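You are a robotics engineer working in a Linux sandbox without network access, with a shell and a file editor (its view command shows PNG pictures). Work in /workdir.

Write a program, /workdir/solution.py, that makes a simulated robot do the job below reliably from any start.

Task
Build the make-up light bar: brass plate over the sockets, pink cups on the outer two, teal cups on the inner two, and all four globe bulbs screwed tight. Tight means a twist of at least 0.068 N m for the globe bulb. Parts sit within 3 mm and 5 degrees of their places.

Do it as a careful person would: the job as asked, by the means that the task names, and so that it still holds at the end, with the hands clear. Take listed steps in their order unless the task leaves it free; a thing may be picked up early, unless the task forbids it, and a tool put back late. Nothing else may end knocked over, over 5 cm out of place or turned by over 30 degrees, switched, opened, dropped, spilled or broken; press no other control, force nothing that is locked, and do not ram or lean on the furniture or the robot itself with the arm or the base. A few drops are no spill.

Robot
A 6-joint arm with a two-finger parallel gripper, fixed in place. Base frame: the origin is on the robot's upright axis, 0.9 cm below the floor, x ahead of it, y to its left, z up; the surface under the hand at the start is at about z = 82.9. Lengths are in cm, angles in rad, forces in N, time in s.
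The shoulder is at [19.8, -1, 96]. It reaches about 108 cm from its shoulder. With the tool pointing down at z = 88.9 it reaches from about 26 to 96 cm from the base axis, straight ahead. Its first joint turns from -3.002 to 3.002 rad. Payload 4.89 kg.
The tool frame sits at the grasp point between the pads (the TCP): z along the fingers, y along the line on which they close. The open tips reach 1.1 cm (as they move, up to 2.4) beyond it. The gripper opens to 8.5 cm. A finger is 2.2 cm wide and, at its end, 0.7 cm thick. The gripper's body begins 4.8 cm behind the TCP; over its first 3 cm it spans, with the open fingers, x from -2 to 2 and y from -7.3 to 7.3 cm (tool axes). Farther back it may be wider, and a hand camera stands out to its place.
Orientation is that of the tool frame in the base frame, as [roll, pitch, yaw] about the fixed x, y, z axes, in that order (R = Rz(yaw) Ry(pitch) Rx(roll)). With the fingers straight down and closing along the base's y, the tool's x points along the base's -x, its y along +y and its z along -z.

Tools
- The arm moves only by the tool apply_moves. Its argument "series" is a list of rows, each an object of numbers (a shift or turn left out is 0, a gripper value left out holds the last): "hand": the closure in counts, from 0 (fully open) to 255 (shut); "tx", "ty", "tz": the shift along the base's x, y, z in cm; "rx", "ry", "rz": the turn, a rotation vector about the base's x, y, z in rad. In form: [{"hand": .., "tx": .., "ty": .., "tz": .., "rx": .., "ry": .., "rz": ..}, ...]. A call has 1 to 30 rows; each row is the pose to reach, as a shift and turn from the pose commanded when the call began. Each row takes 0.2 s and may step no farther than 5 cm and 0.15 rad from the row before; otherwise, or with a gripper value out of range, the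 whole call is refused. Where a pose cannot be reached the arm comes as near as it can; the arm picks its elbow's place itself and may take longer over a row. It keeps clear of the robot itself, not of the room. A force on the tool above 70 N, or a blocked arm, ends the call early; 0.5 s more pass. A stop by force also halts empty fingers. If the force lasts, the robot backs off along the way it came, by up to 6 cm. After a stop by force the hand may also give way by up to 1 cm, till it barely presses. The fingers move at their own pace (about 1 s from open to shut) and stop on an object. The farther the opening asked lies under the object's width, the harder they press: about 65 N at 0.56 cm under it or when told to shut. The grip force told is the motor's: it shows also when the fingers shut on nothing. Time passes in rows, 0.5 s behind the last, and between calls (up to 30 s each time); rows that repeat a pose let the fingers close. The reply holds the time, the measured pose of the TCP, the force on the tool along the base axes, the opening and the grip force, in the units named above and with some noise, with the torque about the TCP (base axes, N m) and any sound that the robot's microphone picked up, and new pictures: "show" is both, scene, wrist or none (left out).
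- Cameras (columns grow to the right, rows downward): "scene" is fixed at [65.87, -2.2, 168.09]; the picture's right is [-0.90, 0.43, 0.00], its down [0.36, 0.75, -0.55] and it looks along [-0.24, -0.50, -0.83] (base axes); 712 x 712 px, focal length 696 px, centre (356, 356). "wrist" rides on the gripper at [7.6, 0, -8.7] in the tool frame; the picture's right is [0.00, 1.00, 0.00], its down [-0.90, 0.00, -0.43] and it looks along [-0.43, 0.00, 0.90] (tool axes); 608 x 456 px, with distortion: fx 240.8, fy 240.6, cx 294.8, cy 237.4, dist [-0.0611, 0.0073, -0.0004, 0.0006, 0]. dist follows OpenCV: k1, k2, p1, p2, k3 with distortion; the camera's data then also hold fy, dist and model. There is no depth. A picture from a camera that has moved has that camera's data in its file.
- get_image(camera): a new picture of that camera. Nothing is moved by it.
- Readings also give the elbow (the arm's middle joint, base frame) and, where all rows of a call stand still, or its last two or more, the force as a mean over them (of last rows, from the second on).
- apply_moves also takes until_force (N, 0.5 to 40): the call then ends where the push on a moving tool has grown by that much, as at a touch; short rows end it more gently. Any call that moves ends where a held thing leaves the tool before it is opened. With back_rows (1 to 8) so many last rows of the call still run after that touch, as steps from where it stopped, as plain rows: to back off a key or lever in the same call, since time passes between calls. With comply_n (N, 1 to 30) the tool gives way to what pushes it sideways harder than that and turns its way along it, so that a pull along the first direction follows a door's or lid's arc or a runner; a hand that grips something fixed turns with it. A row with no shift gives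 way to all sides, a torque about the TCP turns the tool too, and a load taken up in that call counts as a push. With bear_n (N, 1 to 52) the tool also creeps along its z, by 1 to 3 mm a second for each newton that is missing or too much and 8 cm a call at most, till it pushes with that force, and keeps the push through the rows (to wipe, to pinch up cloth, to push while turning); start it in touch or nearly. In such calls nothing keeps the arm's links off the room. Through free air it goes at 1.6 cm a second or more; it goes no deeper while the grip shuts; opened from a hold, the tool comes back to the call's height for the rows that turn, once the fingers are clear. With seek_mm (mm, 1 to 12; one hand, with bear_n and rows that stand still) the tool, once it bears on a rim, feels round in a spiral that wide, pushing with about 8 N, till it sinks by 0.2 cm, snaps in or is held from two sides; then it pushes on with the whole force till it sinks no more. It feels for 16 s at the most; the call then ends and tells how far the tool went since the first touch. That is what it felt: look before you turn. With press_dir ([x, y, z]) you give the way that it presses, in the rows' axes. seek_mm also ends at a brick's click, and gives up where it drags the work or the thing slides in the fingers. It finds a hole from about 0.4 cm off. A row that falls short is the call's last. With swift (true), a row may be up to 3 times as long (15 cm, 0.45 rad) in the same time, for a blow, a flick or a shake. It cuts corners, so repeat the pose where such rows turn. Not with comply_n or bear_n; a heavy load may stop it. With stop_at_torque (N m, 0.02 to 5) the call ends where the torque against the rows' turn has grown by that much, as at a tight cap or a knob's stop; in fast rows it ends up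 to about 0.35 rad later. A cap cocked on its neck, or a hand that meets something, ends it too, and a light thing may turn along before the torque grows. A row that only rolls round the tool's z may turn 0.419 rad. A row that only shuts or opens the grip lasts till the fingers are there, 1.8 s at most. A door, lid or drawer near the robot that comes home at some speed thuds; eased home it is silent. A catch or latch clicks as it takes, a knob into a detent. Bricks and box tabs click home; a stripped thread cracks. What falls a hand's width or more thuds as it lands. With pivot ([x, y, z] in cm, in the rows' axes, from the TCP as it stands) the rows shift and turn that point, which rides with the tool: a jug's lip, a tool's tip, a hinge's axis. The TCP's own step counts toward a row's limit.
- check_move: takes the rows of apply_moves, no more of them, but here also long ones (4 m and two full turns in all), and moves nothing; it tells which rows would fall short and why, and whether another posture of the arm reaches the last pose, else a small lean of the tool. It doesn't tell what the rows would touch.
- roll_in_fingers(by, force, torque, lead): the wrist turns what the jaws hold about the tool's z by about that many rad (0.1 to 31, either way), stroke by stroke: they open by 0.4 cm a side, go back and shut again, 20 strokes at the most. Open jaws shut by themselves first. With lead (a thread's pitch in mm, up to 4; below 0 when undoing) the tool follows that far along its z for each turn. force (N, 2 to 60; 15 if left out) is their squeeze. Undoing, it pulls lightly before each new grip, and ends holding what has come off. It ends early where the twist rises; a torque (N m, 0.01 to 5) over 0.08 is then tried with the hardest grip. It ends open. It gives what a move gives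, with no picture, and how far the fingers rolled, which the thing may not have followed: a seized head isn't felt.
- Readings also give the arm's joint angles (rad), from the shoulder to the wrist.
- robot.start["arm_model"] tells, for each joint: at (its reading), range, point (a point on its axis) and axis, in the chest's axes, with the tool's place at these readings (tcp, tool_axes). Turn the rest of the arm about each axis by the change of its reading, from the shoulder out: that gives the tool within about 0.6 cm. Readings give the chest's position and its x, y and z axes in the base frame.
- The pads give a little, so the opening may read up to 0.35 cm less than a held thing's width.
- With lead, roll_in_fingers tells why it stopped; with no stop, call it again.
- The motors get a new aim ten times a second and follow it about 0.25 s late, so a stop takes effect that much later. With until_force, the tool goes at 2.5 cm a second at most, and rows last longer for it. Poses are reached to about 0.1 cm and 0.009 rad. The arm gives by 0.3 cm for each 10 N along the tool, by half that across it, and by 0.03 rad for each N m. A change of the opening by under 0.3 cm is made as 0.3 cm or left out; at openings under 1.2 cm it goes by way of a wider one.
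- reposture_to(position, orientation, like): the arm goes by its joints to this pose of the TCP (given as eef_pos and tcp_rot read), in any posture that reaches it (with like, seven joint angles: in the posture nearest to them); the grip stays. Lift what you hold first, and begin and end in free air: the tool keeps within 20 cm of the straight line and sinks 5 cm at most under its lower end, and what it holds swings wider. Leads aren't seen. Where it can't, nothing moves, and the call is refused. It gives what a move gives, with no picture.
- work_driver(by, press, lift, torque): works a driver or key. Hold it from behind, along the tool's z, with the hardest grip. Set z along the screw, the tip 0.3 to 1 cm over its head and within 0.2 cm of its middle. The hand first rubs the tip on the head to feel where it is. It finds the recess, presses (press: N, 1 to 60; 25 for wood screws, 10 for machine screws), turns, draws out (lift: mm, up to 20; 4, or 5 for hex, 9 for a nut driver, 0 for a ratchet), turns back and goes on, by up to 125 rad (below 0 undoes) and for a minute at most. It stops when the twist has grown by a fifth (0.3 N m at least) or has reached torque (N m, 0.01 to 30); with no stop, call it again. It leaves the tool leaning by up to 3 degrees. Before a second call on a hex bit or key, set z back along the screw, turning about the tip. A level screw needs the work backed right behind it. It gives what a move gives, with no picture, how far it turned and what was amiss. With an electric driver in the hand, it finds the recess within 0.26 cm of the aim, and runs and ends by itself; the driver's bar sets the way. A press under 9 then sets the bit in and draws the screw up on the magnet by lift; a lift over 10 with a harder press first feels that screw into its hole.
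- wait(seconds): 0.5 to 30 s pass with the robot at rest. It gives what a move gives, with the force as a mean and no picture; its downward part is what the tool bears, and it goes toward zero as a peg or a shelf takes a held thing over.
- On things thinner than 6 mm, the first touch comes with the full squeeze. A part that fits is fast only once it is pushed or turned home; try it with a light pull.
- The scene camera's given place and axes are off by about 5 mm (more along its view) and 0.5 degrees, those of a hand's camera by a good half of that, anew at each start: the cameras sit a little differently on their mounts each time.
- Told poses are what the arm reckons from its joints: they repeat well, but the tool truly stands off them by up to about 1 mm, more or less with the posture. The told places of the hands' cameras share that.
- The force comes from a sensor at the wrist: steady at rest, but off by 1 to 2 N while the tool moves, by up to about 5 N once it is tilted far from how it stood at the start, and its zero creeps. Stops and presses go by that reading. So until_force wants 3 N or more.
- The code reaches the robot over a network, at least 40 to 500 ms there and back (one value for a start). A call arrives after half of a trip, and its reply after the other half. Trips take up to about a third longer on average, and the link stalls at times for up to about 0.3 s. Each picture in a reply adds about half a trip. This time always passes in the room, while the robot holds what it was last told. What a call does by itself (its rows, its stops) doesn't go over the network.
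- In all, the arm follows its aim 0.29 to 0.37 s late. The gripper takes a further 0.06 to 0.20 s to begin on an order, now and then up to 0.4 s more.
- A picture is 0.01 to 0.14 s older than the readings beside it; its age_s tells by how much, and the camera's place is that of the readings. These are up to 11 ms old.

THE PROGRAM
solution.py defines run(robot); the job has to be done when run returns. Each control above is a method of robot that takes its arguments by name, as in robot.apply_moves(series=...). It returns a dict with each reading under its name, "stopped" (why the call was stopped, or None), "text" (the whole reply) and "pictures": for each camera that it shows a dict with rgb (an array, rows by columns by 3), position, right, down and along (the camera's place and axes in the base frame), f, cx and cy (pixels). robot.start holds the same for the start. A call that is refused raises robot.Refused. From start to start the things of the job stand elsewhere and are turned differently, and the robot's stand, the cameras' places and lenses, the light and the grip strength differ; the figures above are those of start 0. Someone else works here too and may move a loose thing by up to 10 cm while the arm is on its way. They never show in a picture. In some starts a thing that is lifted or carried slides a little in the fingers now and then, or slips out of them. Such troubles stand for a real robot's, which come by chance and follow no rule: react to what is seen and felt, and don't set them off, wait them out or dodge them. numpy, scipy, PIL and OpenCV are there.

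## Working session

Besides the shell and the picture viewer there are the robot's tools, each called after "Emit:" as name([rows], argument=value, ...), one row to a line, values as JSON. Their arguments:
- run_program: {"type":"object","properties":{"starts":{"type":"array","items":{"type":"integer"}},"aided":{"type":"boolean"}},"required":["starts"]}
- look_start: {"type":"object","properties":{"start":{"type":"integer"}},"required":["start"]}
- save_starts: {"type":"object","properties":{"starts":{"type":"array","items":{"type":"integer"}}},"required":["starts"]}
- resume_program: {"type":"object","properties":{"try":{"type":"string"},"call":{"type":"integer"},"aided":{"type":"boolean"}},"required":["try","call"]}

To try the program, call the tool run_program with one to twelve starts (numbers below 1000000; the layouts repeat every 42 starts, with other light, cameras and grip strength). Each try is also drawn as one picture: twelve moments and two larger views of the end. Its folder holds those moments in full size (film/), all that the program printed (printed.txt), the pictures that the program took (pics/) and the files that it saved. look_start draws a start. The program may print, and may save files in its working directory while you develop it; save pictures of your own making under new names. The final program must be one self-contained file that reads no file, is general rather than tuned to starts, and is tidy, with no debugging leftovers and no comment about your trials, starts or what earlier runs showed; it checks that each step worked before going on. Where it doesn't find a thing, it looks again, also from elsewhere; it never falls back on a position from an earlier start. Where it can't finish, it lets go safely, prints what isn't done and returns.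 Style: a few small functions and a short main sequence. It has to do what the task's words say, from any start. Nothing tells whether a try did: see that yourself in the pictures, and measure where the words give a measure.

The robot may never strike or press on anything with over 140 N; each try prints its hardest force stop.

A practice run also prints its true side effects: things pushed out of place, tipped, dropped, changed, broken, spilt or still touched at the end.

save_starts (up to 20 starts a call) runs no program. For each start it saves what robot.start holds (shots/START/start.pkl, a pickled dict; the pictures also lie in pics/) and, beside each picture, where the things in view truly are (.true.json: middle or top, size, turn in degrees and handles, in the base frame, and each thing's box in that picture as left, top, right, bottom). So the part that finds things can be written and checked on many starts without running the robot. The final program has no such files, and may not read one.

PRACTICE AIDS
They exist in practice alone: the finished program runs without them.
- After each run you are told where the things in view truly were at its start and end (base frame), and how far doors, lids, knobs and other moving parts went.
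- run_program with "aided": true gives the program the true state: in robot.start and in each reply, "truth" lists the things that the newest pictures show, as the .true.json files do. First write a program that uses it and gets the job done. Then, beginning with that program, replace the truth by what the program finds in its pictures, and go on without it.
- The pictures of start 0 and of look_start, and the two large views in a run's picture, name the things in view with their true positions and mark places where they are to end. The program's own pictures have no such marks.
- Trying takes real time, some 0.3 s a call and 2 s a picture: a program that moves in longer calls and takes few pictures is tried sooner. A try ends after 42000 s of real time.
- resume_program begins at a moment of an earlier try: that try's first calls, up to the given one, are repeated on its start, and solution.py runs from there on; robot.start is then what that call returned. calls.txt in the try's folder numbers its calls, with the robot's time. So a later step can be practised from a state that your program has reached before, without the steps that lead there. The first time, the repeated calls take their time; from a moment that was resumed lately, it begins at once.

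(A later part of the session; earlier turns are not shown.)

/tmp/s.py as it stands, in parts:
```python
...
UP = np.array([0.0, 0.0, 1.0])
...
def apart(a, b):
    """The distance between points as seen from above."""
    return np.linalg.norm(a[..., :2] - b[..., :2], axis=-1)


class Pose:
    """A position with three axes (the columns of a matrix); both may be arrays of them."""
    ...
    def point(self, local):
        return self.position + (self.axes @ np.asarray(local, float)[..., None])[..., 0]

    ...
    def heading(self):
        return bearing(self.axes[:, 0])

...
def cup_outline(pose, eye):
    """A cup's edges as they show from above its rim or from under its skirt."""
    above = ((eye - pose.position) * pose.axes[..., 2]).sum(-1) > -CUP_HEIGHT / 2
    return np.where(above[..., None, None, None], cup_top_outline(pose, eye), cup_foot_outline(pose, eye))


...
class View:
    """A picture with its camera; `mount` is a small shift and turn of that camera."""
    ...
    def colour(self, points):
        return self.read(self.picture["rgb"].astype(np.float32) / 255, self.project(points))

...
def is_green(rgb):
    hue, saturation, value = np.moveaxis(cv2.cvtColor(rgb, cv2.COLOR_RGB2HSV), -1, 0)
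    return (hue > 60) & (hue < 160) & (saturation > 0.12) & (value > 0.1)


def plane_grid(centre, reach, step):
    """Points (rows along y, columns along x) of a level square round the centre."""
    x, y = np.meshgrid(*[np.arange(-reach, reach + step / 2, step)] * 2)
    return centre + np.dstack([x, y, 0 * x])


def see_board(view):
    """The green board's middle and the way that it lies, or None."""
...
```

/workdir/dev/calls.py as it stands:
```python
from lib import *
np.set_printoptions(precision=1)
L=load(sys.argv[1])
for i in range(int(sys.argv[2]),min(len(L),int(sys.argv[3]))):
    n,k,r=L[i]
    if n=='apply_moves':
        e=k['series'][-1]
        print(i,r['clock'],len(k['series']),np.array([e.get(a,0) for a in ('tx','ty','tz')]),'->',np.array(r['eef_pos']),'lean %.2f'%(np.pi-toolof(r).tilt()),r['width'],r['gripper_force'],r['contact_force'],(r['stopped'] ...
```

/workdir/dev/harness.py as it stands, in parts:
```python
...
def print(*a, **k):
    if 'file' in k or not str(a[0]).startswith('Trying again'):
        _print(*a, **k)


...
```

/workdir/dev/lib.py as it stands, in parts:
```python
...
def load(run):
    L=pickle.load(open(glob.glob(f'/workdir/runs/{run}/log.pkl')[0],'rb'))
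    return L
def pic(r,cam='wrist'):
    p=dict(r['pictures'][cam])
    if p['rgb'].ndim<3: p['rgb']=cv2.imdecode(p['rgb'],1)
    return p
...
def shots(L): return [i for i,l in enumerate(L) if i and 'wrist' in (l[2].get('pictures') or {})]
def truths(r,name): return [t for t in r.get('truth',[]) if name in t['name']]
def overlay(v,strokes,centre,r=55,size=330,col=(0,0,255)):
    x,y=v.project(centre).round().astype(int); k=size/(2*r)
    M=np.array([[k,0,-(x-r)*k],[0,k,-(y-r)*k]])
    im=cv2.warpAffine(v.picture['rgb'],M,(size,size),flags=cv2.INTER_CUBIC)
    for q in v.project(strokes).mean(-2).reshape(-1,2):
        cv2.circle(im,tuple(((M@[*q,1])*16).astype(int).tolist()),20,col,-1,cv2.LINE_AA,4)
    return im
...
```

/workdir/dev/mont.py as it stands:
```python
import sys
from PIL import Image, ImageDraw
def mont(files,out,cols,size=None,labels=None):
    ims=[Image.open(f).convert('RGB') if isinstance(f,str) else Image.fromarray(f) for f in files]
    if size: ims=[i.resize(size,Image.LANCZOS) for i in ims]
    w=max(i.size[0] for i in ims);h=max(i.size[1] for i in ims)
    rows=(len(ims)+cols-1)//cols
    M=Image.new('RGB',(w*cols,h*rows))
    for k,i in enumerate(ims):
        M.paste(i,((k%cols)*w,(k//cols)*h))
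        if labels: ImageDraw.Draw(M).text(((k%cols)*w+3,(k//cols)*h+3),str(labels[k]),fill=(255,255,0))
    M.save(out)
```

Emit:
run_program(starts=[23,76,77,79,80,81,82,83,55,56,71,75], aided=true)

```text
start 23: the program ran to its end; ended at 847 s after 445 calls; force stops 0; side effects: none; picture: runs/032_start23/film.png
truly, at the start (base frame, cm): brass cover plate middle [43.0, -55.8, 84.7], turned -166.0 degrees; fluted socket cup middle [78.8, -35.9, 83.7], turned 59.0 degrees; fluted socket cup middle [74.2, -44.5, 84.9], turned -166.0 degrees; fluted socket cup middle [77.5, -57.3, 84.9], turned -166.0 degrees; fluted socket cup middle [75.8, -50.9, 84.9], turned -166.0 degrees; globe bulb middle [54.2, -62.5, 88.3], turned -166.0 degrees; globe bulb middle [46.5, -64.5, 88.3], turned -166.0 degrees; globe bulb middle [38.7, -66.4, 88.3], turned -166.0 degrees; globe bulb middle [31.0, -68.4, 88.3], turned -166.0 degrees; curling wand switch middle [13.9, -62.2, 87.2], turned to -0.0 degrees (shut 0.0, open 50.0); curling wand middle [4.3, -65.2, 84.6], turned -166.0 degrees; lavender oil bottle pump middle [-1.2, -77.8, 98.4], slid to -0.0 (shut 0.0, open 1.4); light bar base middle [40.8, -47.1, 86.2], turned -166.0 degrees; rechargeable cell middle [16.4, -72.5, 83.6], turned -146.0 degrees; rose face cloth middle [-14.0, -49.1, 83.0], its own corners [[-24.4, -63.1, 83.0], [-0.8, -59.7, 83.0], [-4.0, -35.8, 83.0], [-27.6, -39.2, 83.0]], 100% lying open; lavender oil bottle middle [-1.1, -78.4, 89.4], turned -166.0 degrees
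truly, at the end (base frame, cm): brass cover plate middle [40.8, -47.1, 85.7], turned -166.0 degrees; fluted socket cup middle [53.2, -44.1, 87.4], turned 23.0 degrees; fluted socket cup middle [36.7, -48.2, 87.4], turned 165.0 degrees; fluted socket cup middle [45.0, -46.2, 87.4], turned 169.0 degrees; fluted socket cup middle [28.5, -50.3, 87.4], turned 159.0 degrees; globe bulb middle [53.2, -44.0, 90.7], turned 179.0 degrees; globe bulb middle [45.0, -46.1, 90.7], turned -172.0 degrees; globe bulb middle [36.8, -48.2, 90.7], turned -171.0 degrees; globe bulb middle [28.5, -50.2, 90.7], turned -162.0 degrees; light bar base middle [40.9, -47.1, 86.2], turned -166.0 degrees; light bar work board middle [52.4, -53.5, 84.4], turned -166.0 degrees; wax heat dial middle [68.1, -64.2, 86.7], turned to 0.0 degrees (shut 0.0, open 140.0); wide middle drawer middle [64.9, -29.6, 72.4], slid to 0.0 (shut 0.0, open 24.0); wax warmer middle [70.2, -72.7, 86.5], turned -166.0 degrees; nail lamp button middle [45.3, -82.1, 93.6], slid to -0.0 (shut 0.0, open 0.3); roller heater switch middle [83.3, -63.1, 85.6], turned to -0.0 degrees (shut 0.0, open 50.0)
truly, parts that move: curling wand switch turns from 0 (shut) to 50 (open) degrees: -0 at the start, -0 to -0 on the way, -0 at the end; lavender oil bottle pump slides from 0 (shut) to 14 (open) mm: -0 at the start, -0 to -0 on the way, -0 at the end; nail lamp button slides from 0 (shut) to 3 (open) mm: -0 at the start, -0 to -0 on the way, -0 at the end; wax heat dial turns from 0 (shut) to 140 (open) degrees: 0 at the start, 0 to 0 on the way, 0 at the end; roller drawer slides from 0 (shut) to 240 (open) mm: 45.4 at the start, 45.4 to 45.4 on the way, 45.4 at the end; wide middle drawer slides from 0 (shut) to 240 (open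) mm: 0 at the start, 0 to 0 on the way, 0 at the end; roller heater switch turns from 0 (shut) to 50 (open) degrees: -0 at the start, -0 to -0 on the way, -0 at the end; hair dryer switch turns from 0 (shut) to 50 (open) degrees: -0 at the start, -0 to -0 on the way, -0 at the end
The light bar is built.

start 76: the program ran to its end; ended at 887 s after 515 calls; force stops 0; side effects: none; picture: runs/032_start76/film.png
truly, at the start (base frame, cm): brass cover plate middle [44.2, -60.1, 83.8], turned -172.0 degrees; fluted socket cup middle [73.6, -36.8, 82.8], turned -51.0 degrees; fluted socket cup middle [76.4, -52.3, 84.0], turned -172.0 degrees; fluted socket cup middle [78.2, -65.4, 84.0], turned -172.0 degrees; fluted socket cup middle [77.3, -58.8, 84.0], turned -172.0 degrees; globe bulb middle [54.6, -67.9, 87.4], turned -172.0 degrees; globe bulb middle [46.7, -69.0, 87.4], turned -172.0 degrees; globe bulb middle [38.7, -70.1, 87.4], turned -172.0 degrees; globe bulb middle [30.8, -71.2, 87.4], turned -172.0 degrees; light bar base middle [43.0, -51.2, 85.3], turned -172.0 degrees; light bar work board middle [53.8, -58.8, 83.5], turned -172.0 degrees
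truly, at the end (base frame, cm): brass cover plate middle [42.9, -51.2, 84.8], turned -172.0 degrees; fluted socket cup middle [30.3, -52.9, 86.5], turned -94.0 degrees; fluted socket cup middle [38.7, -51.7, 86.5], turned 150.0 degrees; fluted socket cup middle [47.1, -50.5, 86.5], turned 156.0 degrees; fluted socket cup middle [55.5, -49.4, 86.5], turned 155.0 degrees; globe bulb middle [55.5, -49.4, 89.8], turned 166.0 degrees; globe bulb middle [47.1, -50.5, 89.8], turned 176.0 degrees; globe bulb middle [38.7, -51.7, 89.8], turned 176.0 degrees; globe bulb middle [30.3, -52.9, 89.8], turned -174.0 degrees; light bar base middle [42.9, -51.1, 85.3], turned -172.0 degrees; light bar work board middle [53.8, -58.8, 83.5], turned -172.0 degrees; wax heat dial middle [68.1, -71.1, 85.8], turned to 0.0 degrees (shut 0.0, open 140.0); wax warmer middle [69.4, -79.8, 85.6], turned -172.0 degrees; nail lamp button middle [43.5, -86.4, 92.7], slid to -0.0 (shut 0.0, open 0.3); roller heater switch middle [83.4, -71.8, 84.7], turned to -0.0 degrees (shut 0.0, open 50.0); hair dryer middle [90.7, -58.7, 85.4], turned -172.0 degrees
truly, parts that move: nail lamp button slides from 0 (shut) to 3 (open) mm: -0 at the start, -0 to -0 on the way, -0 at the end; curling wand switch turns from 0 (shut) to 50 (open) degrees: -0 at the start, -0 to -0 on the way, -0 at the end; wax heat dial turns from 0 (shut) to 140 (open) degrees: 0 at the start, 0 to 0 on the way, 0 at the end; roller heater switch turns from 0 (shut) to 50 (open) degrees: -0 at the start, -0 to -0 on the way, -0 at the end; hair dryer switch turns from 0 (shut) to 50 (open) degrees: -0 at the start, -0 to -0 on the way, -0 at the end; roller heater lid turns from 0 (shut) to 95 (open) degrees: -0 at the start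, -0 to -0 on the way, -0 at the end; sprung minus contact slides from 0 (shut) to 4 (open) mm: -0 at the start, -0 to -0 on the way, -0 at the end
The light bar is built.

start 77: the program ran to its end; ended at 908 s after 445 calls; force stops 0; side effects: none; picture: runs/032_start77/film.png
truly, at the start (base frame, cm): brass cover plate middle [67.4, 14.4, 84.7], turned -102.0 degrees; fluted socket cup middle [56.6, 47.5, 83.8], turned -143.0 degrees; fluted socket cup middle [70.8, 47.4, 85.0], turned -102.0 degrees; fluted socket cup middle [83.7, 44.7, 85.0], turned -102.0 degrees; fluted socket cup middle [77.2, 46.0, 85.0], turned -102.0 degrees; globe bulb middle [78.2, 21.5, 88.3], turned -102.0 degrees; globe bulb middle [76.6, 13.7, 88.3], turned -102.0 degrees; globe bulb middle [75.0, 5.9, 88.3], turned -102.0 degrees; globe bulb middle [73.4, -2.0, 88.3], turned -102.0 degrees; light bar base middle [58.5, 16.2, 86.3], turned -102.0 degrees; hair dryer middle [81.6, 58.6, 86.4], turned -102.0 degrees
truly, at the end (base frame, cm): brass cover plate middle [58.5, 16.2, 85.7], turned -102.0 degrees; fluted socket cup middle [55.9, 3.7, 87.5], turned 174.0 degrees; fluted socket cup middle [57.6, 12.0, 87.5], turned -137.0 degrees; fluted socket cup middle [59.3, 20.3, 87.5], turned -137.0 degrees; fluted socket cup middle [61.1, 28.7, 87.5], turned -136.0 degrees; globe bulb middle [61.1, 28.6, 90.8], turned -123.0 degrees; globe bulb middle [59.3, 20.3, 90.8], turned -113.0 degrees; globe bulb middle [57.6, 12.0, 90.8], turned -103.0 degrees; globe bulb middle [55.9, 3.7, 90.8], turned -103.0 degrees; light bar base middle [58.5, 16.2, 86.3], turned -102.0 degrees; light bar work board middle [69.3, 23.9, 84.5], turned -102.0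 degrees; wax heat dial middle [85.8, 33.3, 86.8], turned to 0.0 degrees (shut 0.0, open 140.0); wax warmer middle [94.4, 31.5, 86.5], turned -102.0 degrees; nail lamp button middle [92.0, 4.9, 93.7], slid to -0.0 (shut 0.0, open 0.3); roller heater switch middle [91.5, 47.4, 85.6], turned to -0.0 degrees (shut 0.0, open 50.0); hair dryer middle [81.6, 58.6, 86.4], turned -102.0 degrees
truly, parts that move: wax heat dial turns from 0 (shut) to 140 (open) degrees: 0 at the start, 0 to 0 on the way, 0 at the end; hair dryer switch turns from 0 (shut) to 50 (open) degrees: -0 at the start, -0 to -0 on the way, -0 at the end; nail lamp button slides from 0 (shut) to 3 (open) mm: -0 at the start, -0 to -0 on the way, -0 at the end; curling wand switch turns from 0 (shut) to 50 (open) degrees: -0 at the start, -0 to -0 on the way, -0 at the end; roller heater switch turns from 0 (shut) to 50 (open) degrees: -0 at the start, -0 to -0 on the way, -0 at the end; roller heater lid turns from 0 (shut) to 95 (open) degrees: -0 at the start, -0 to -0 on the way, -0 at the end; sprung minus contact slides from 0 (shut) to 4 (open) mm: -0 at the start, -0 to -0 on the way, -0 at the end
The light bar is built.

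start 79: the program ran to its end; ended at 844 s after 448 calls; force stops 0; side effects: none; picture: runs/032_start79/film.png
truly, at the start (base frame, cm): brass cover plate middle [53.1, 42.8, 84.2], turned -82.0 degrees; fluted socket cup middle [38.5, 74.0, 84.4], turned -82.0 degrees; fluted socket cup middle [45.1, 74.9, 84.4], turned -82.0 degrees; fluted socket cup middle [58.1, 76.8, 84.4], turned -82.0 degrees; fluted socket cup middle [51.6, 75.9, 84.4], turned -82.0 degrees; globe bulb middle [60.9, 53.2, 87.8], turned -82.0 degrees; globe bulb middle [62.0, 45.3, 87.8], turned -82.0 degrees; globe bulb middle [63.2, 37.4, 87.8], turned -82.0 degrees; globe bulb middle [64.3, 29.4, 87.8], turned -82.0 degrees; light bar base middle [44.2, 41.5, 85.7], turned -82.0 degrees; light bar work board middle [51.7, 52.4, 83.9], turned -82.0 degrees
truly, at the end (base frame, cm): brass cover plate middle [44.1, 41.6, 85.2], turned -82.0 degrees; fluted socket cup middle [45.8, 28.9, 86.9], turned -131.0 degrees; fluted socket cup middle [44.7, 37.3, 86.9], turned -124.0 degrees; fluted socket cup middle [43.5, 45.8, 86.9], turned -121.0 degrees; fluted socket cup middle [42.3, 54.1, 86.9], turned -123.0 degrees; globe bulb middle [42.3, 54.2, 90.2], turned -104.0 degrees; globe bulb middle [43.5, 45.7, 90.2], turned -103.0 degrees; globe bulb middle [44.7, 37.3, 90.2], turned -94.0 degrees; globe bulb middle [45.9, 28.9, 90.2], turned -84.0 degrees; light bar base middle [44.1, 41.5, 85.7], turned -82.0 degrees; light bar work board middle [51.7, 52.4, 83.9], turned -82.0 degrees; wax heat dial middle [64.0, 66.8, 86.2], turned to 0.0 degrees (shut 0.0, open 140.0); wax warmer middle [72.7, 68.0, 86.0], turned -82.0 degrees; nail lamp button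 middle [79.4, 42.3, 93.1], slid to -0.0 (shut 0.0, open 0.3); roller heater switch middle [64.5, 82.0, 85.0], turned to -0.0 degrees (shut 0.0, open 50.0); hair dryer middle [51.4, 89.2, 85.8], turned -82.0 degrees
truly, parts that move: wax heat dial turns from 0 (shut) to 140 (open) degrees: 0 at the start, 0 to 0 on the way, 0 at the end; nail lamp button slides from 0 (shut) to 3 (open) mm: -0 at the start, -0 to -0 on the way, -0 at the end; curling wand switch turns from 0 (shut) to 50 (open) degrees: -0 at the start, -0 to -0 on the way, -0 at the end; roller heater switch turns from 0 (shut) to 50 (open) degrees: -0 at the start, -0 to -0 on the way, -0 at the end; hair dryer switch turns from 0 (shut) to 50 (open) degrees: -0 at the start, -0 to -0 on the way, -0 at the end; roller heater lid turns from 0 (shut) to 95 (open) degrees: -0 at the start, -0 to -0 on the way, -0 at the end; sprung minus contact slides from 0 (shut) to 4 (open) mm: -0 at the start, -0 to -0 on the way, -0 at the end
The light bar is built.

start 80: the program ran to its end; ended at 899 s after 508 calls; force stops 0; side effects: none; picture: runs/032_start80/film.png
truly, at the start (base frame, cm): brass cover plate middle [32.3, -65.1, 84.7], turned 173.0 degrees; fluted socket cup middle [75.2, -55.4, 83.7], turned 159.0 degrees; fluted socket cup middle [65.5, -66.0, 84.9], turned 173.0 degrees; fluted socket cup middle [63.8, -79.1, 84.9], turned 173.0 degrees; fluted socket cup middle [64.6, -72.5, 84.9], turned 173.0 degrees; globe bulb middle [40.3, -75.4, 88.3], turned 173.0 degrees; globe bulb middle [32.4, -74.4, 88.3], turned 173.0 degrees; globe bulb middle [24.4, -73.4, 88.3], turned 173.0 degrees; globe bulb middle [16.5, -72.4, 88.3], turned 173.0 degrees
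truly, at the end (base frame, cm): brass cover plate middle [33.4, -56.1, 85.7], turned 173.0 degrees; fluted socket cup middle [46.1, -57.7, 87.4], turned 110.0 degrees; fluted socket cup middle [29.2, -55.6, 87.4], turned 136.0 degrees; fluted socket cup middle [37.6, -56.7, 87.4], turned 134.0 degrees; fluted socket cup middle [20.8, -54.6, 87.4], turned 138.0 degrees; globe bulb middle [46.0, -57.7, 90.7], turned 146.0 degrees; globe bulb middle [37.6, -56.6, 90.7], turned 156.0 degrees; globe bulb middle [29.2, -55.6, 90.7], turned 166.0 degrees; globe bulb middle [20.8, -54.5, 90.7], turned 165.0 degrees; light bar base middle [33.4, -56.1, 86.2], turned 173.0 degrees; light bar work board middle [41.9, -66.3, 84.4], turned 173.0 degrees; wax heat dial middle [52.6, -82.0, 86.7], turned to 0.0 degrees (shut 0.0, open 140.0); wax warmer middle [51.5, -90.7, 86.5], turned 173.0 degrees; wide middle drawer middle [62.8, -45.0, 72.4], slid to 3.76 (shut 0.0, open 24.0); nail lamp button middle [24.8, -90.4, 93.6], slid to -0.0 (shut 0.0, open 0.3); roller heater switch middle [67.1, -86.6, 85.5], turned to -0.0 degrees (shut 0.0, open 50.0)
truly, parts that move: wide middle drawer slides from 0 (shut) to 240 (open) mm: 37.6 at the start, 37.6 to 37.6 on the way, 37.6 at the end; nail lamp button slides from 0 (shut) to 3 (open) mm: -0 at the start, -0 to -0 on the way, -0 at the end; wax heat dial turns from 0 (shut) to 140 (open) degrees: 0 at the start, 0 to 0 on the way, 0 at the end; curling wand switch turns from 0 (shut) to 50 (open) degrees: -0 at the start, -0 to -0 on the way, -0 at the end; roller heater switch turns from 0 (shut) to 50 (open) degrees: -0 at the start, -0 to -0 on the way, -0 at the end; hair dryer switch turns from 0 (shut) to 50 (open) degrees: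 -0 at the start, -0 to -0 on the way, -0 at the end; roller heater lid turns from 0 (shut) to 95 (open) degrees: -0 at the start, -0 to -0 on the way, -0 at the end; sprung minus contact slides from 0 (shut) to 4 (open) mm: -0 at the start, -0 to -0 on the way, -0 at the end
The light bar is built.

start 81: the program ran to its end; ended at 905 s after 421 calls; force stops 0; side effects: none; picture: runs/032_start81/film.png
truly, at the start (base frame, cm): brass cover plate middle [68.9, 13.9, 83.2], turned -95.0 degrees; fluted socket cup middle [55.6, 53.3, 82.3], turned -136.0 degrees; fluted socket cup middle [68.3, 47.1, 83.5], turned -95.0 degrees; fluted socket cup middle [81.5, 46.0, 83.5], turned -95.0 degrees; fluted socket cup middle [74.9, 46.5, 83.5], turned -95.0 degrees; globe bulb middle [78.8, 22.3, 86.8], turned -95.0 degrees; globe bulb middle [78.1, 14.4, 86.8], turned -95.0 degrees; globe bulb middle [77.5, 6.4, 86.8], turned -95.0 degrees; globe bulb middle [76.8, -1.6, 86.8], turned -95.0 degrees; light bar base middle [59.9, 14.7, 84.8], turned -95.0 degrees
truly, at the end (base frame, cm): brass cover plate middle [60.0, 14.6, 84.2], turned -95.0 degrees; fluted socket cup middle [61.0, 27.4, 86.0], turned -174.0 degrees; fluted socket cup middle [59.6, 10.5, 86.0], turned -131.0 degrees; fluted socket cup middle [60.4, 18.9, 86.0], turned -119.0 degrees; fluted socket cup middle [58.9, 2.0, 86.0], turned -135.0 degrees; globe bulb middle [61.0, 27.4, 89.3], turned -110.0 degrees; globe bulb middle [60.3, 18.9, 89.3], turned -100.0 degrees; globe bulb middle [59.6, 10.4, 89.3], turned -89.0 degrees; globe bulb middle [58.9, 2.0, 89.3], turned -90.0 degrees; light bar base middle [59.9, 14.7, 84.8], turned -95.0 degrees; light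 bar work board middle [69.7, 23.6, 83.0], turned -95.0 degrees; wax heat dial middle [84.9, 34.9, 85.3], turned to 0.0 degrees (shut 0.0, open 140.0); wax warmer middle [93.6, 34.2, 85.0], turned -95.0 degrees; nail lamp button middle [94.4, 7.5, 92.2], slid to -0.0 (shut 0.0, open 0.3); roller heater switch middle [88.8, 49.6, 84.1], turned to -0.0 degrees (shut 0.0, open 50.0); hair dryer middle [77.7, 59.5, 84.8], turned -95.0 degrees
truly, parts that move: nail lamp button slides from 0 (shut) to 3 (open) mm: -0 at the start, -0 to -0 on the way, -0 at the end; curling wand switch turns from 0 (shut) to 50 (open) degrees: -0 at the start, -0 to -0 on the way, -0 at the end; wax heat dial turns from 0 (shut) to 140 (open) degrees: 0 at the start, 0 to 0 on the way, 0 at the end; roller heater switch turns from 0 (shut) to 50 (open) degrees: -0 at the start, -0 to -0 on the way, -0 at the end; hair dryer switch turns from 0 (shut) to 50 (open) degrees: -0 at the start, -0 to -0 on the way, -0 at the end; roller heater lid turns from 0 (shut) to 95 (open) degrees: -0 at the start, -0 to -0 on the way, -0 at the end; sprung minus contact slides from 0 (shut) to 4 (open) mm: -0 at the start, -0 to -0 on the way, -0 at the end
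The light bar is built.

start 82: the program ran to its end; ended at 728 s after 372 calls; force stops 0; side effects: none; picture: runs/032_start82/film.png
truly, at the start (base frame, cm): brass cover plate middle [54.2, -43.1, 84.9], turned -149.0 degrees; fluted socket cup middle [74.9, -10.7, 83.9], turned 58.0 degrees; fluted socket cup middle [80.9, -23.4, 85.1], turned -149.0 degrees; fluted socket cup middle [87.6, -34.8, 85.1], turned -149.0 degrees; fluted socket cup middle [84.2, -29.1, 85.1], turned -149.0 degrees; globe bulb middle [66.8, -46.3, 88.5], turned -149.0 degrees; globe bulb middle [59.9, -50.4, 88.5], turned -149.0 degrees; globe bulb middle [53.0, -54.5, 88.5], turned -149.0 degrees; globe bulb middle [46.1, -58.6, 88.5], turned -149.0 degrees
truly, at the end (base frame, cm): brass cover plate middle [49.6, -35.4, 85.9], turned -149.0 degrees; fluted socket cup middle [80.0, -5.8, 83.9], turned 58.0 degrees; fluted socket cup middle [80.9, -23.4, 85.1], turned -149.0 degrees; fluted socket cup middle [87.6, -34.8, 85.1], turned -149.0 degrees; fluted socket cup middle [38.7, -42.0, 87.6], turned -179.0 degrees; globe bulb middle [66.8, -46.3, 88.5], turned -149.0 degrees; globe bulb middle [59.9, -50.5, 88.5], turned -149.0 degrees; globe bulb middle [53.0, -54.5, 88.5], turned -149.0 degrees; globe bulb middle [46.1, -58.6, 88.5], turned -149.0 degrees; hair dryer middle [96.9, -23.7, 86.5], turned -154.0 degrees; hair dryer switch middle [100.6, -23.8, 87.7], turned to -0.0 degrees (shut 0.0, open 50.0); hot roller middle [105.5, -21.4, 85.9], turned 31.0 degrees; roller heater switch middle [94.8, -38.7, 85.8], turned to -0.0 degrees (shut 0.0, open 50.0); roller heater lid middle [104.8, -40.9, 93.1], turned to -0.0 degrees (shut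 0.0, open 95.0); water beaker middle [111.0, -7.1, 89.5], turned 31.0 degrees; wax heat dial middle [80.5, -44.0, 86.9], turned to 0.0 degrees (shut 0.0, open 140.0)
truly, parts that move: wide middle drawer slides from 0 (shut) to 240 (open) mm: 29.2 at the start, 29.2 to 29.2 on the way, 29.2 at the end; nail lamp button slides from 0 (shut) to 3 (open) mm: -0 at the start, -0 to -0 on the way, -0 at the end; wax heat dial turns from 0 (shut) to 140 (open) degrees: 0 at the start, 0 to 0 on the way, 0 at the end; curling wand switch turns from 0 (shut) to 50 (open) degrees: -0 at the start, -0 to -0 on the way, -0 at the end; roller heater switch turns from 0 (shut) to 50 (open) degrees: -0 at the start, -0 to -0 on the way, -0 at the end; hair dryer switch turns from 0 (shut) to 50 (open) degrees: -0 at the start, -0 to -0 on the way, -0 at the end; roller heater lid turns from 0 (shut) to 95 (open) degrees: -0 at the start, -0 to -0 on the way, -0 at the end; cleaner start button slides from 0 (shut) to 3 (open) mm: -0 at the start, -0 to -0 on the way, -0 at the end
Stopped: this step does not work out. Not done: the pink cup on socket 4, the teal cup on socket 2, the teal cup on socket 3, the bulb in socket 1, tightening bulb 1, the bulb in socket 2, tightening bulb 2, the bulb in socket 3, tightening bulb 3, the bulb in socket 4, tightening bulb 4.

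start 83: the program ran to its end; ended at 594 s after 1058 calls; force stops 0; side effects: none; picture: runs/032_start83/film.png
truly, at the start (base frame, cm): brass cover plate middle [26.4, -70.6, 83.6], turned 174.0 degrees; fluted socket cup middle [58.9, -58.2, 82.6], turned -5.0 degrees; fluted socket cup middle [59.5, -70.9, 83.8], turned 174.0 degrees; fluted socket cup middle [58.1, -84.0, 83.8], turned 174.0 degrees; fluted socket cup middle [58.8, -77.5, 83.8], turned 174.0 degrees; globe bulb middle [34.5, -80.8, 87.2], turned 174.0 degrees; globe bulb middle [26.6, -79.9, 87.2], turned 174.0 degrees; globe bulb middle [18.6, -79.0, 87.2], turned 174.0 degrees; globe bulb middle [10.7, -78.2, 87.2], turned 174.0 degrees; light bar base middle [27.3, -61.7, 85.1], turned 174.0 degrees; light bar work board middle [36.0, -71.7, 83.3], turned 174.0 degrees; wax heat dial middle [46.9, -87.2, 85.6], turned to 0.0 degrees (shut 0.0, open 140.0)
truly, at the end (base frame, cm): brass cover plate middle [27.3, -61.8, 84.6], turned 174.0 degrees; fluted socket cup middle [40.0, -63.1, 86.3], turned -52.0 degrees; fluted socket cup middle [58.1, -84.0, 83.8], turned 174.0 degrees; globe bulb middle [34.5, -80.8, 87.2], turned 174.0 degrees; globe bulb middle [26.6, -79.9, 87.2], turned 174.0 degrees; globe bulb middle [18.6, -79.0, 87.2], turned 174.0 degrees; globe bulb middle [10.7, -78.2, 87.2], turned 174.0 degrees; wax heat dial middle [46.9, -87.2, 85.6], turned to 0.0 degrees (shut 0.0, open 140.0); roller heater switch middle [61.5, -91.5, 84.5], turned to -0.0 degrees (shut 0.0, open 50.0); hair dryer middle [71.7, -80.6, 85.2], turned 174.0 degrees; roller heater lid middle [68.2, -99.3, 91.8], turned to -0.0 degrees (shut 0.0, open 95.0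); hair dryer switch middle [74.8, -82.7, 86.4], turned to -0.0 degrees (shut 0.0, open 50.0); wax warmer middle [45.9, -95.9, 85.4], turned 174.0 degrees; roller heater middle [68.2, -99.3, 85.1], turned 174.0 degrees; light bar work board middle [36.0, -71.7, 83.3], turned 174.0 degrees; hot roller middle [80.4, -84.1, 84.6], turned -6.0 degrees
truly, parts that move: wax heat dial turns from 0 (shut) to 140 (open) degrees: 0 at the start, 0 to 0 on the way, 0 at the end; curling wand switch turns from 0 (shut) to 50 (open) degrees: -0 at the start, -0 to -0 on the way, -0 at the end; nail lamp button slides from 0 (shut) to 3 (open) mm: -0 at the start, -0 to -0 on the way, -0 at the end; roller heater switch turns from 0 (shut) to 50 (open) degrees: -0 at the start, -0 to -0 on the way, -0 at the end; hair dryer switch turns from 0 (shut) to 50 (open) degrees: -0 at the start, -0 to -0 on the way, -0 at the end; roller heater lid turns from 0 (shut) to 95 (open) degrees: -0 at the start, -0 to -0 on the way, -0 at the end
Stopped: this step does not work out. Not done: the teal cup on socket 3, the bulb in socket 1, tightening bulb 1, the bulb in socket 2, tightening bulb 2, the bulb in socket 3, tightening bulb 3, the bulb in socket 4, tightening bulb 4.

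start 55: the program ran to its end; ended at 910 s after 445 calls; force stops 0; side effects: none; picture: runs/032_start55/film.png
truly, at the start (base frame, cm): brass cover plate middle [62.3, -0.1, 83.7], turned -88.0 degrees; fluted socket cup middle [51.4, 42.1, 82.7], turned 165.0 degrees; fluted socket cup middle [57.8, 32.8, 83.9], turned -88.0 degrees; fluted socket cup middle [71.0, 33.3, 83.9], turned -88.0 degrees; fluted socket cup middle [64.4, 33.0, 83.9], turned -88.0 degrees; globe bulb middle [71.1, 9.5, 87.3], turned -88.0 degrees; globe bulb middle [71.4, 1.5, 87.3], turned -88.0 degrees; globe bulb middle [71.7, -6.5, 87.3], turned -88.0 degrees; globe bulb middle [72.0, -14.5, 87.3], turned -88.0 degrees; curling wand switch middle [62.3, -29.9, 86.2], turned to -0.0 degrees (shut 0.0, open 50.0); curling wand middle [63.2, -39.9, 83.6], turned -88.0 degrees; light bar base middle [53.3, -0.4, 85.2], turned -88.0 degrees; lavender oil bottle pump middle [74.3, -48.0, 97.4], slid to -0.0 (shut 0.0, open 1.4); rechargeable cell middle [72.9, -29.6, 82.6], turned -68.0 degrees; lavender oil bottle middle [75.0, -47.9, 88.4], turned -88.0 degrees
truly, at the end (base frame, cm): brass cover plate middle [53.3, -0.2, 84.7], turned -88.0 degrees; fluted socket cup middle [52.9, 12.5, 86.4], turned 139.0 degrees; fluted socket cup middle [53.5, -4.5, 86.4], turned -103.0 degrees; fluted socket cup middle [53.2, 4.1, 86.4], turned -98.0 degrees; fluted socket cup middle [53.7, -13.0, 86.4], turned -101.0 degrees; globe bulb middle [52.9, 12.5, 89.7], turned -86.0 degrees; globe bulb middle [53.1, 4.0, 89.7], turned -76.0 degrees; globe bulb middle [53.4, -4.5, 89.7], turned -66.0 degrees; globe bulb middle [53.7, -13.0, 89.7], turned -66.0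 degrees; light bar base middle [53.3, -0.2, 85.2], turned -88.0 degrees; light bar work board middle [61.9, 9.7, 83.4], turned -88.0 degrees; wax heat dial middle [75.7, 22.6, 85.7], turned to 0.0 degrees (shut 0.0, open 140.0); wax warmer middle [84.5, 22.9, 85.5], turned -88.0 degrees; wide middle drawer middle [37.2, 26.8, 71.4], slid to 3.98 (shut 0.0, open 24.0); nail lamp button middle [88.4, -3.4, 92.6], slid to -0.0 (shut 0.0, open 0.3); roller heater switch middle [77.9, 37.7, 84.6], turned to -0.0 degrees (shut 0.0, open 50.0)
truly, parts that move: curling wand switch turns from 0 (shut) to 50 (open) degrees: -0 at the start, -0 to -0 on the way, -0 at the end; lavender oil bottle pump slides from 0 (shut) to 14 (open) mm: -0 at the start, -0 to -0 on the way, -0 at the end; nail lamp button slides from 0 (shut) to 3 (open) mm: -0 at the start, -0 to -0 on the way, -0 at the end; make-up lamp switch turns from 0 (shut) to 50 (open) degrees: 50 at the start, 50 to 50 on the way, 50 at the end; wax heat dial turns from 0 (shut) to 140 (open) degrees: 0 at the start, 0 to 0 on the way, 0 at the end; wide middle drawer slides from 0 (shut) to 240 (open) mm: 39.8 at the start, 39.8 to 39.8 on the way, 39.8 at the end; roller drawer slides from 0 (shut) to 240 (open) mm: 0 at the start, 0 to 0 on the way, 0 at the end; roller heater switch turns from 0 (shut) to 50 (open) degrees: -0 at the start, -0 to -0 on the way, -0 at the end
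The light bar is built.

start 56: the program ran to its end; ended at 914 s after 445 calls; force stops 0; side effects: none; picture: runs/032_start56/film.png
truly, at the start (base frame, cm): brass cover plate middle [29.0, -60.5, 84.2], turned 177.0 degrees; fluted socket cup middle [65.0, -43.7, 83.2], turned -148.0 degrees; fluted socket cup middle [62.1, -58.8, 84.4], turned 177.0 degrees; fluted socket cup middle [61.5, -72.0, 84.4], turned 177.0 degrees; fluted socket cup middle [61.8, -65.4, 84.4], turned 177.0 degrees; globe bulb middle [37.7, -70.2, 87.8], turned 177.0 degrees; globe bulb middle [29.7, -69.8, 87.8], turned 177.0 degrees; globe bulb middle [21.7, -69.4, 87.8], turned 177.0 degrees; globe bulb middle [13.8, -69.0, 87.8], turned 177.0 degrees; lavender oil bottle pump middle [-19.8, -68.6, 97.9], slid to -0.0 (shut 0.0, open 1.4); oil diffuser lid middle [-18.9, -82.7, 93.1], turned to -0.0 degrees (shut 0.0, open 100.0); oil diffuser plug middle [-13.6, -95.8, 108.2], turned 177.0 degrees; lavender oil bottle middle [-19.8, -69.2, 88.9], turned 177.0 degrees; battery charger plug middle [-0.1, -96.4, 108.2], turned 177.0 degrees; diffuser button middle [-18.6, -75.6, 84.3], slid to -0.0 (shut 0.0, open 0.3); oil diffuser middle [-18.9, -82.4, 86.7], turned 177.0 degrees
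truly, at the end (base frame, cm): brass cover plate middle [29.5, -51.5, 85.2], turned 177.0 degrees; fluted socket cup middle [42.2, -52.2, 86.9], turned 163.0 degrees; fluted socket cup middle [25.2, -51.4, 86.9], turned 139.0 degrees; fluted socket cup middle [33.7, -51.8, 86.9], turned 140.0 degrees; fluted socket cup middle [16.8, -50.9, 86.9], turned 140.0 degrees; globe bulb middle [42.2, -52.1, 90.2], turned 165.0 degrees; globe bulb middle [33.7, -51.7, 90.2], turned 164.0 degrees; globe bulb middle [25.2, -51.3, 90.2], turned 174.0 degrees; globe bulb middle [16.7, -50.9, 90.2], turned 174.0 degrees; light bar base middle [29.5, -51.5, 85.7], turned 177.0 degrees; light bar work board middle [38.7, -61.0, 83.9], turned 177.0 degrees; wax heat dial middle [50.5, -75.8, 86.2], turned to 0.0 degrees (shut 0.0, open 140.0); wax warmer middle [50.0, -84.6, 86.0], turned 177.0 degrees; nail lamp button middle [23.4, -86.3, 93.1], slid to -0.0 (shut 0.0, open 0.3); roller heater switch middle [65.3, -79.2, 85.1], turned to -0.0 degrees (shut 0.0, open 50.0); hair dryer middle [74.9, -67.8, 85.8], turned 177.0 degrees
truly, parts that move: lavender oil bottle pump slides from 0 (shut) to 14 (open) mm: -0 at the start, -0 to -0 on the way, -0 at the end; oil diffuser lid turns from 0 (shut) to 100 (open) degrees: -0 at the start, -0 to -0 on the way, -0 at the end; diffuser button slides from 0 (shut) to 3 (open) mm: -0 at the start, -0 to -0 on the way, -0 at the end; nail lamp button slides from 0 (shut) to 3 (open) mm: -0 at the start, -0 to -0 on the way, -0 at the end; wax heat dial turns from 0 (shut) to 140 (open) degrees: 0 at the start, 0 to 0 on the way, 0 at the end; curling wand switch turns from 0 (shut) to 50 (open) degrees: -0 at the start, -0 to -0 on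 the way, -0 at the end; roller heater switch turns from 0 (shut) to 50 (open) degrees: -0 at the start, -0 to -0 on the way, -0 at the end; hair dryer switch turns from 0 (shut) to 50 (open) degrees: -0 at the start, -0 to -0 on the way, -0 at the end
The light bar is built.

start 71: the program ran to its end; ended at 862 s after 447 calls; force stops 0; side effects: none; picture: runs/032_start71/film.png
truly, at the start (base frame, cm): brass cover plate middle [32.3, -60.0, 83.0], turned 177.0 degrees; fluted socket cup middle [72.8, -53.0, 82.1], turned 18.0 degrees; fluted socket cup middle [65.4, -58.4, 83.3], turned 177.0 degrees; fluted socket cup middle [64.7, -71.6, 83.3], turned 177.0 degrees; fluted socket cup middle [65.1, -65.0, 83.3], turned 177.0 degrees; globe bulb middle [41.0, -69.7, 86.6], turned 177.0 degrees; globe bulb middle [33.0, -69.3, 86.6], turned 177.0 degrees; globe bulb middle [25.0, -68.9, 86.6], turned 177.0 degrees; globe bulb middle [17.0, -68.5, 86.6], turned 177.0 degrees; light bar base middle [32.7, -51.0, 84.6], turned 177.0 degrees; curling wand switch middle [2.6, -57.5, 85.5], turned to -0.0 degrees (shut 0.0, open 50.0); light bar work board middle [42.0, -60.5, 82.8], turned 177.0 degrees; curling wand middle [-7.4, -57.5, 82.9], turned 177.0 degrees
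truly, at the end (base frame, cm): brass cover plate middle [32.8, -51.1, 84.0], turned 177.0 degrees; fluted socket cup middle [45.5, -51.7, 85.8], turned -28.0 degrees; fluted socket cup middle [28.5, -50.8, 85.8], turned 135.0 degrees; fluted socket cup middle [37.0, -51.3, 85.8], turned 140.0 degrees; fluted socket cup middle [20.1, -50.4, 85.8], turned 141.0 degrees; globe bulb middle [45.5, -51.7, 89.1], turned 154.0 degrees; globe bulb middle [37.0, -51.3, 89.1], turned 164.0 degrees; globe bulb middle [28.5, -50.8, 89.1], turned 174.0 degrees; globe bulb middle [20.0, -50.4, 89.1], turned 174.0 degrees; light bar base middle [32.7, -51.1, 84.6], turned 177.0 degrees; light bar work board middle [42.0, -60.5, 82.8], turned 177.0 degrees; wax heat dial middle [53.7, -75.4, 85.1], turned to 0.0 degrees (shut 0.0, open 140.0); wax warmer middle [53.3, -84.2, 84.8], turned 177.0 degrees; wide middle drawer middle [61.2, -37.4, 70.7], slid to 4.04 (shut 0.0, open 24.0); nail lamp button middle [26.6, -85.8, 92.0], slid to -0.0 (shut 0.0, open 0.3); roller heater switch middle [68.6, -78.9, 83.9], turned to -0.0 degrees (shut 0.0, open 50.0)
truly, parts that move: curling wand switch turns from 0 (shut) to 50 (open) degrees: -0 at the start, -0 to -0 on the way, -0 at the end; nail lamp button slides from 0 (shut) to 3 (open) mm: -0 at the start, -0 to -0 on the way, -0 at the end; wax heat dial turns from 0 (shut) to 140 (open) degrees: 0 at the start, 0 to 0 on the way, 0 at the end; wide middle drawer slides from 0 (shut) to 240 (open) mm: 40.4 at the start, 40.4 to 40.4 on the way, 40.4 at the end; roller heater switch turns from 0 (shut) to 50 (open) degrees: -0 at the start, -0 to -0 on the way, -0 at the end; hair dryer switch turns from 0 (shut) to 50 (open) degrees: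 -0 at the start, -0 to -0 on the way, -0 at the end; roller heater lid turns from 0 (shut) to 95 (open) degrees: -0 at the start, -0 to -0 on the way, -0 at the end; cleaner start button slides from 0 (shut) to 3 (open) mm: -0 at the start, -0 to -0 on the way, -0 at the end
The light bar is built.

start 75: the program ran to its end; ended at 11 s after 27 calls; force stops 0; side effects: none; picture: runs/032_start75/film.png
truly, at the start (base frame, cm): brass cover plate middle [51.0, 35.7, 83.4], turned -76.0 degrees; fluted socket cup middle [28.7, 67.3, 83.1], turned 31.0 degrees; fluted socket cup middle [39.8, 66.9, 83.6], turned -76.0 degrees; fluted socket cup middle [52.6, 70.1, 83.6], turned -76.0 degrees; fluted socket cup middle [46.2, 68.5, 83.6], turned -76.0 degrees; globe bulb middle [57.7, 46.9, 87.0], turned -76.0 degrees; globe bulb middle [59.7, 39.1, 87.0], turned -76.0 degrees; globe bulb middle [61.6, 31.3, 87.0], turned -76.0 degrees; globe bulb middle [63.5, 23.6, 87.0], turned -76.0 degrees; light bar base middle [42.3, 33.5, 84.9], turned -76.0 degrees; light bar work board middle [48.7, 45.1, 83.1], turned -76.0 degrees; wax heat dial middle [59.4, 60.7, 85.4], turned to 0.0 degrees (shut 0.0, open 140.0)
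truly, at the end (base frame, cm): brass cover plate middle [51.0, 35.7, 83.4], turned -76.0 degrees; fluted socket cup middle [28.7, 67.3, 83.1], turned 31.0 degrees; fluted socket cup middle [39.8, 66.9, 83.6], turned -76.0 degrees; fluted socket cup middle [52.6, 70.1, 83.6], turned -76.0 degrees; fluted socket cup middle [46.2, 68.5, 83.6], turned -76.0 degrees; globe bulb middle [57.7, 46.9, 87.0], turned -76.0 degrees; globe bulb middle [59.7, 39.1, 87.0], turned -76.0 degrees; globe bulb middle [61.6, 31.3, 87.0], turned -76.0 degrees; globe bulb middle [63.5, 23.6, 87.0], turned -76.0 degrees; light bar base middle [42.3, 33.5, 84.9], turned -76.0 degrees; light bar work board middle [48.7, 45.1, 83.1], turned -76.0 degrees; nail lamp button middle [77.3, 37.8, 92.3], slid to -0.0 (shut 0.0, open 0.3); curling wand switch middle [57.3, 6.5, 85.9], turned to -0.0 degrees (shut 0.0, open 50.0); toothbrush charger plug middle [90.0, 33.3, 107.4], turned -76.0 degrees; nail lamp middle [74.0, 42.7, 86.7], turned -76.0 degrees
truly, parts that move: wax heat dial turns from 0 (shut) to 140 (open) degrees: 0 at the start, 0 to 0 on the way, 0 at the end; nail lamp button slides from 0 (shut) to 3 (open) mm: -0 at the start, -0 to -0 on the way, -0 at the end; curling wand switch turns from 0 (shut) to 50 (open) degrees: -0 at the start, -0 to -0 on the way, -0 at the end
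Stopped: the sockets are nowhere to be seen. Not done: the brass plate, the pink cup on socket 1, the pink cup on socket 4, the teal cup on socket 2, the teal cup on socket 3, the bulb in socket 1, tightening bulb 1, the bulb in socket 2, tightening bulb 2, the bulb in socket 3, tightening bulb 3, the bulb in socket 4, tightening bulb 4.
```

```bash
cd /workdir/dev; awk '/== install pink cup 3/{f=1} f' ../runs/032_start82/notes.txt | grep -vE "TROUBLE in install|TRUTH" | sed "s/array//;s/  */ /g" | cut -c1-110 | head -22; echo; awk '/== install teal cup 2/{f=1} f' ../runs/032_start83/notes.txt | grep -vE "TROUBLE in install|TRUTH" | sed "s/array//;s/  */ /g" | cut -c1-110 | head -5; grep TROUBLE ../runs/032_start83/notes.txt | head -1;  python calls.py 032_start75 1 30 | cut -c1-100
python - <<'EOF'
from lib import *
L=load('032_start75'); S=shots(L)
v=View(L[0][2]['pictures']['scene']); b=see_board(v); print(b and (b.position,np.degrees(b.heading())))
ims=[cv2.resize(v.picture['rgb'],(304,304))]+[cv2.resize(pic(L[j][2])['rgb'],(405,304)) for j in S[:2]]
cv2.imwrite('/workdir/pics/a.png',np.hstack(ims)[...,::-1])
EOF
```

```text
111 153.6 == install pink cup 3
119 160.9 survey pink cup [[34.5, 17.5, 0.3], [45.0, -2.1, 3.8], [49.8, -6.5, 6.7]]
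125 181.8 inspect q 0.63 [34.38 17.33 0.83] tilt 3.3 err (([-5.08, -5.07, 0.11]), 0)
131 200.2 inspect q 0.38 [34.37 17.38 1.04] tilt 1.2 err (([-5.09, -4.99, 0.32]), 0)
140 221.9 inspect q 1.10 [43.14 -1.42 3.31] tilt 120.4 err (([11.4 , 0.08, 2.9 ]), 0)
144 240.4 BUMP [42.92 -2.42 5.18] short [0.21 1.52 3.21] lean 0.55 head -101
144 240.4 TROUBLE in pick something is in the way round the pink cup
146 243.5 == install pink cup 3
152 250.7 sits q 0.36 [12.94 9.37 4.1 ] tilt 12.8 err (([-20.34, -4.94, 2.21]), 0)
153 250.7 sits q 0.42 [13.24 9.32 4.21] tilt 31.4 err (([-20.59, -4.84, 2.44]), 0)
159 262.0 sits q 0.42 [12.98 9.26 4.01] tilt 12.8 err (([-20.25, -5.02, 2.12]), 0)
160 262.0 sits q 0.45 [13.2 9.34 4.35] tilt 31.3 err (([-20.63, -4.85, 2.57]), 0)
160 262.0 sits -> False
172 269.9 survey pink cup [[53.3, -0.2, 6.5]]
183 297.5 inspect q 0.98 [49.95 -1.73 3.32] tilt 63.5 err (([16.69, 4.86, 1.96]), 0)
231 317.5 BUMP [49.12 -2.56 4.63] short [-2.26 -0.43 4.58] lean 0.70 head 115
231 317.5 TROUBLE in pick something is in the way round the pink cup
233 320.7 == install pink cup 3
239 325.9 sits q 0.31 [13.17 8.64 4.32] tilt 7.6 err (([-19.92, -5.76, 2.41]), 0)
240 325.9 sits q 0.40 [13.22 9.33 4.28] tilt 31.4 err (([-20.59, -4.82, 2.5 ]), 0)
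246 337.2 sits q 0.41 [13. 9.25 4.01] tilt 12.2 err (([-20.23, -5.03, 2.11]), 0)
247 337.2 sits q 0.49 [12.91 9.11 3.11] tilt 27.3 err (([-20.47, -5.82, 1.3 ]), 0)

210 274.9 == install teal cup 2
215 280.0 survey teal cup [[32.8, -9.6, 2.4]]
226 285.7 inspect q 1.22 [33. -9.81 2.01] tilt 0.2 err (([-0. , 0. , 0.08]), 0)
312 297.1 == install teal cup 2
318 302.3 sits q 0.45 [4.44 9.39 4.28] tilt 10.8 err (([-8.05, 1.41, -0.14]), 0)
310 285.7 TROUBLE in install the teal cup is out of reach
1 2.1 4 [ 11.2 -10.9   0. ] -> [ 47.8  31.4 113.4] lean 0.00 8.51 0.0 [-0.3, 0.2, -0.1]  
27 10.8 20 [0. 0. 6.] -> [ 47.7  31.4 119.4] lean 0.00 8.51 0.0 [-0.1, -0.4, -0.5]  
(array([135. , -42. ,  84.1]), np.float64(128.0))
```

View /workdir/pics/a.png

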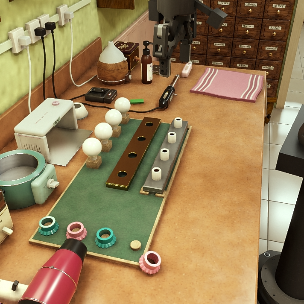

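```bash
cd /workdir/dev; cat > cupset.py <<'EOF'
# collects all close cup inspections with truth into one file
from lib import *
import os
out=[]
for f in sorted(glob.glob('/workdir/runs/*/log.pkl')):
    run=f.split('/')[-2]
    if run[:3]<'023' or not os.path.exists(f'/workdir/runs/{run}/notes.txt'): continue
    L=load(run); S=shots(L)
    bb=[t for i in S for t in truths(L[i][2],'work board')]
    if not bb: continue
    c=View(pic(L[S[0]][2])).colour(plane_grid(np.array(bb[0]['centre']),12,.5)); green=np.median(c[is_green(c)],0)
    N=[l.split() for l in open(f'/workdir/runs/{run}/notes.txt') if '== install' in l]
    for i,(n,k,r) in enumerate(L):
        if n!='fit' or k['tag']!='inspect': continue
        cur=[x for x in N if int(x[0])<i]
        if not cur or cur[-1][4] not in('pink','teal'): continue
        js=[s for s in S if s<i][-k['n']:]; p=Pose(r['position'],r['axes'])
        T=truths(L[js[-1]][2],'socket cup'); T=[t for t in T if apart(np.array(t['centre']),p.point(-UP))<1.5]
        out.append(dict(run=run,i=i,tint=cur[-1][4],green=green,floor=bb[0]['centre'][2]-.5,pics=[L[j][2]['pictures']['wrist'] for j in js],mount=k['mount'],guess=k['guess'],pose=(p.position,p.axes),q=r['quality'],true=T[0] if T else None))
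pickle.dump(out,open('/workdir/dev/cupset.pkl','wb'))
EOF
python cupset.py; cat > t27.py <<'EOF'
from lib import *
C=pickle.load(open('cupset.pkl','rb'))
def views(c): return [View(pic({'pictures':{'wrist':p}}),c['mount']) for p in c['pics']]
if __name__=='__main__':
    F=[c for c in C if c['true'] is None and c['q']>.7]; T=[c for c in C if c['true'] and c['true']['tilt']>35]
    print(len(C),'false',[round(float(c['q']),2) for c in F],'\nfallen',[(round(float(c['q']),2),c['true']['tilt']) for c in T])
    print('upright',np.sort([c['q'] for c in C if c['true'] and c['true']['tilt']<=35 and c['pose'][0][2]-c['floor']<3.4])[:8])
    ims=[]
    for c in sorted(F,key=lambda c:-c['q'])[:6]+sorted(T,key=lambda c:c['q'])[:6]:
        p=Pose(*c['pose']); v=views(c)[1]; ims.append(overlay(v,cup_outline(p,v.eye),p.point(-UP),r=60,size=200,col=(0,255,0)))
    cv2.imwrite('/workdir/pics/a.png',np.vstack([np.hstack(ims[:6]),np.hstack(ims[6:12])])[...,::-1])
EOF
python t27.py
```

```text
223 false [1.06, 0.92, 1.31, 0.91, 1.27, 1.1, 0.98, 0.96, 1.07, 1.03, 1.02, 1.13, 0.96, 0.72] 
fallen [(0.83, 180), (1.06, 105), (1.11, 180), (1.0, 105), (0.93, 45), (0.94, 180), (1.0, 104), (1.1, 180), (1.01, 105), (1.1, 180), (1.13, 180), (0.99, 105)]
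upright [1.139 1.14  1.142 1.154 1.165 1.167 1.167 1.169]
```

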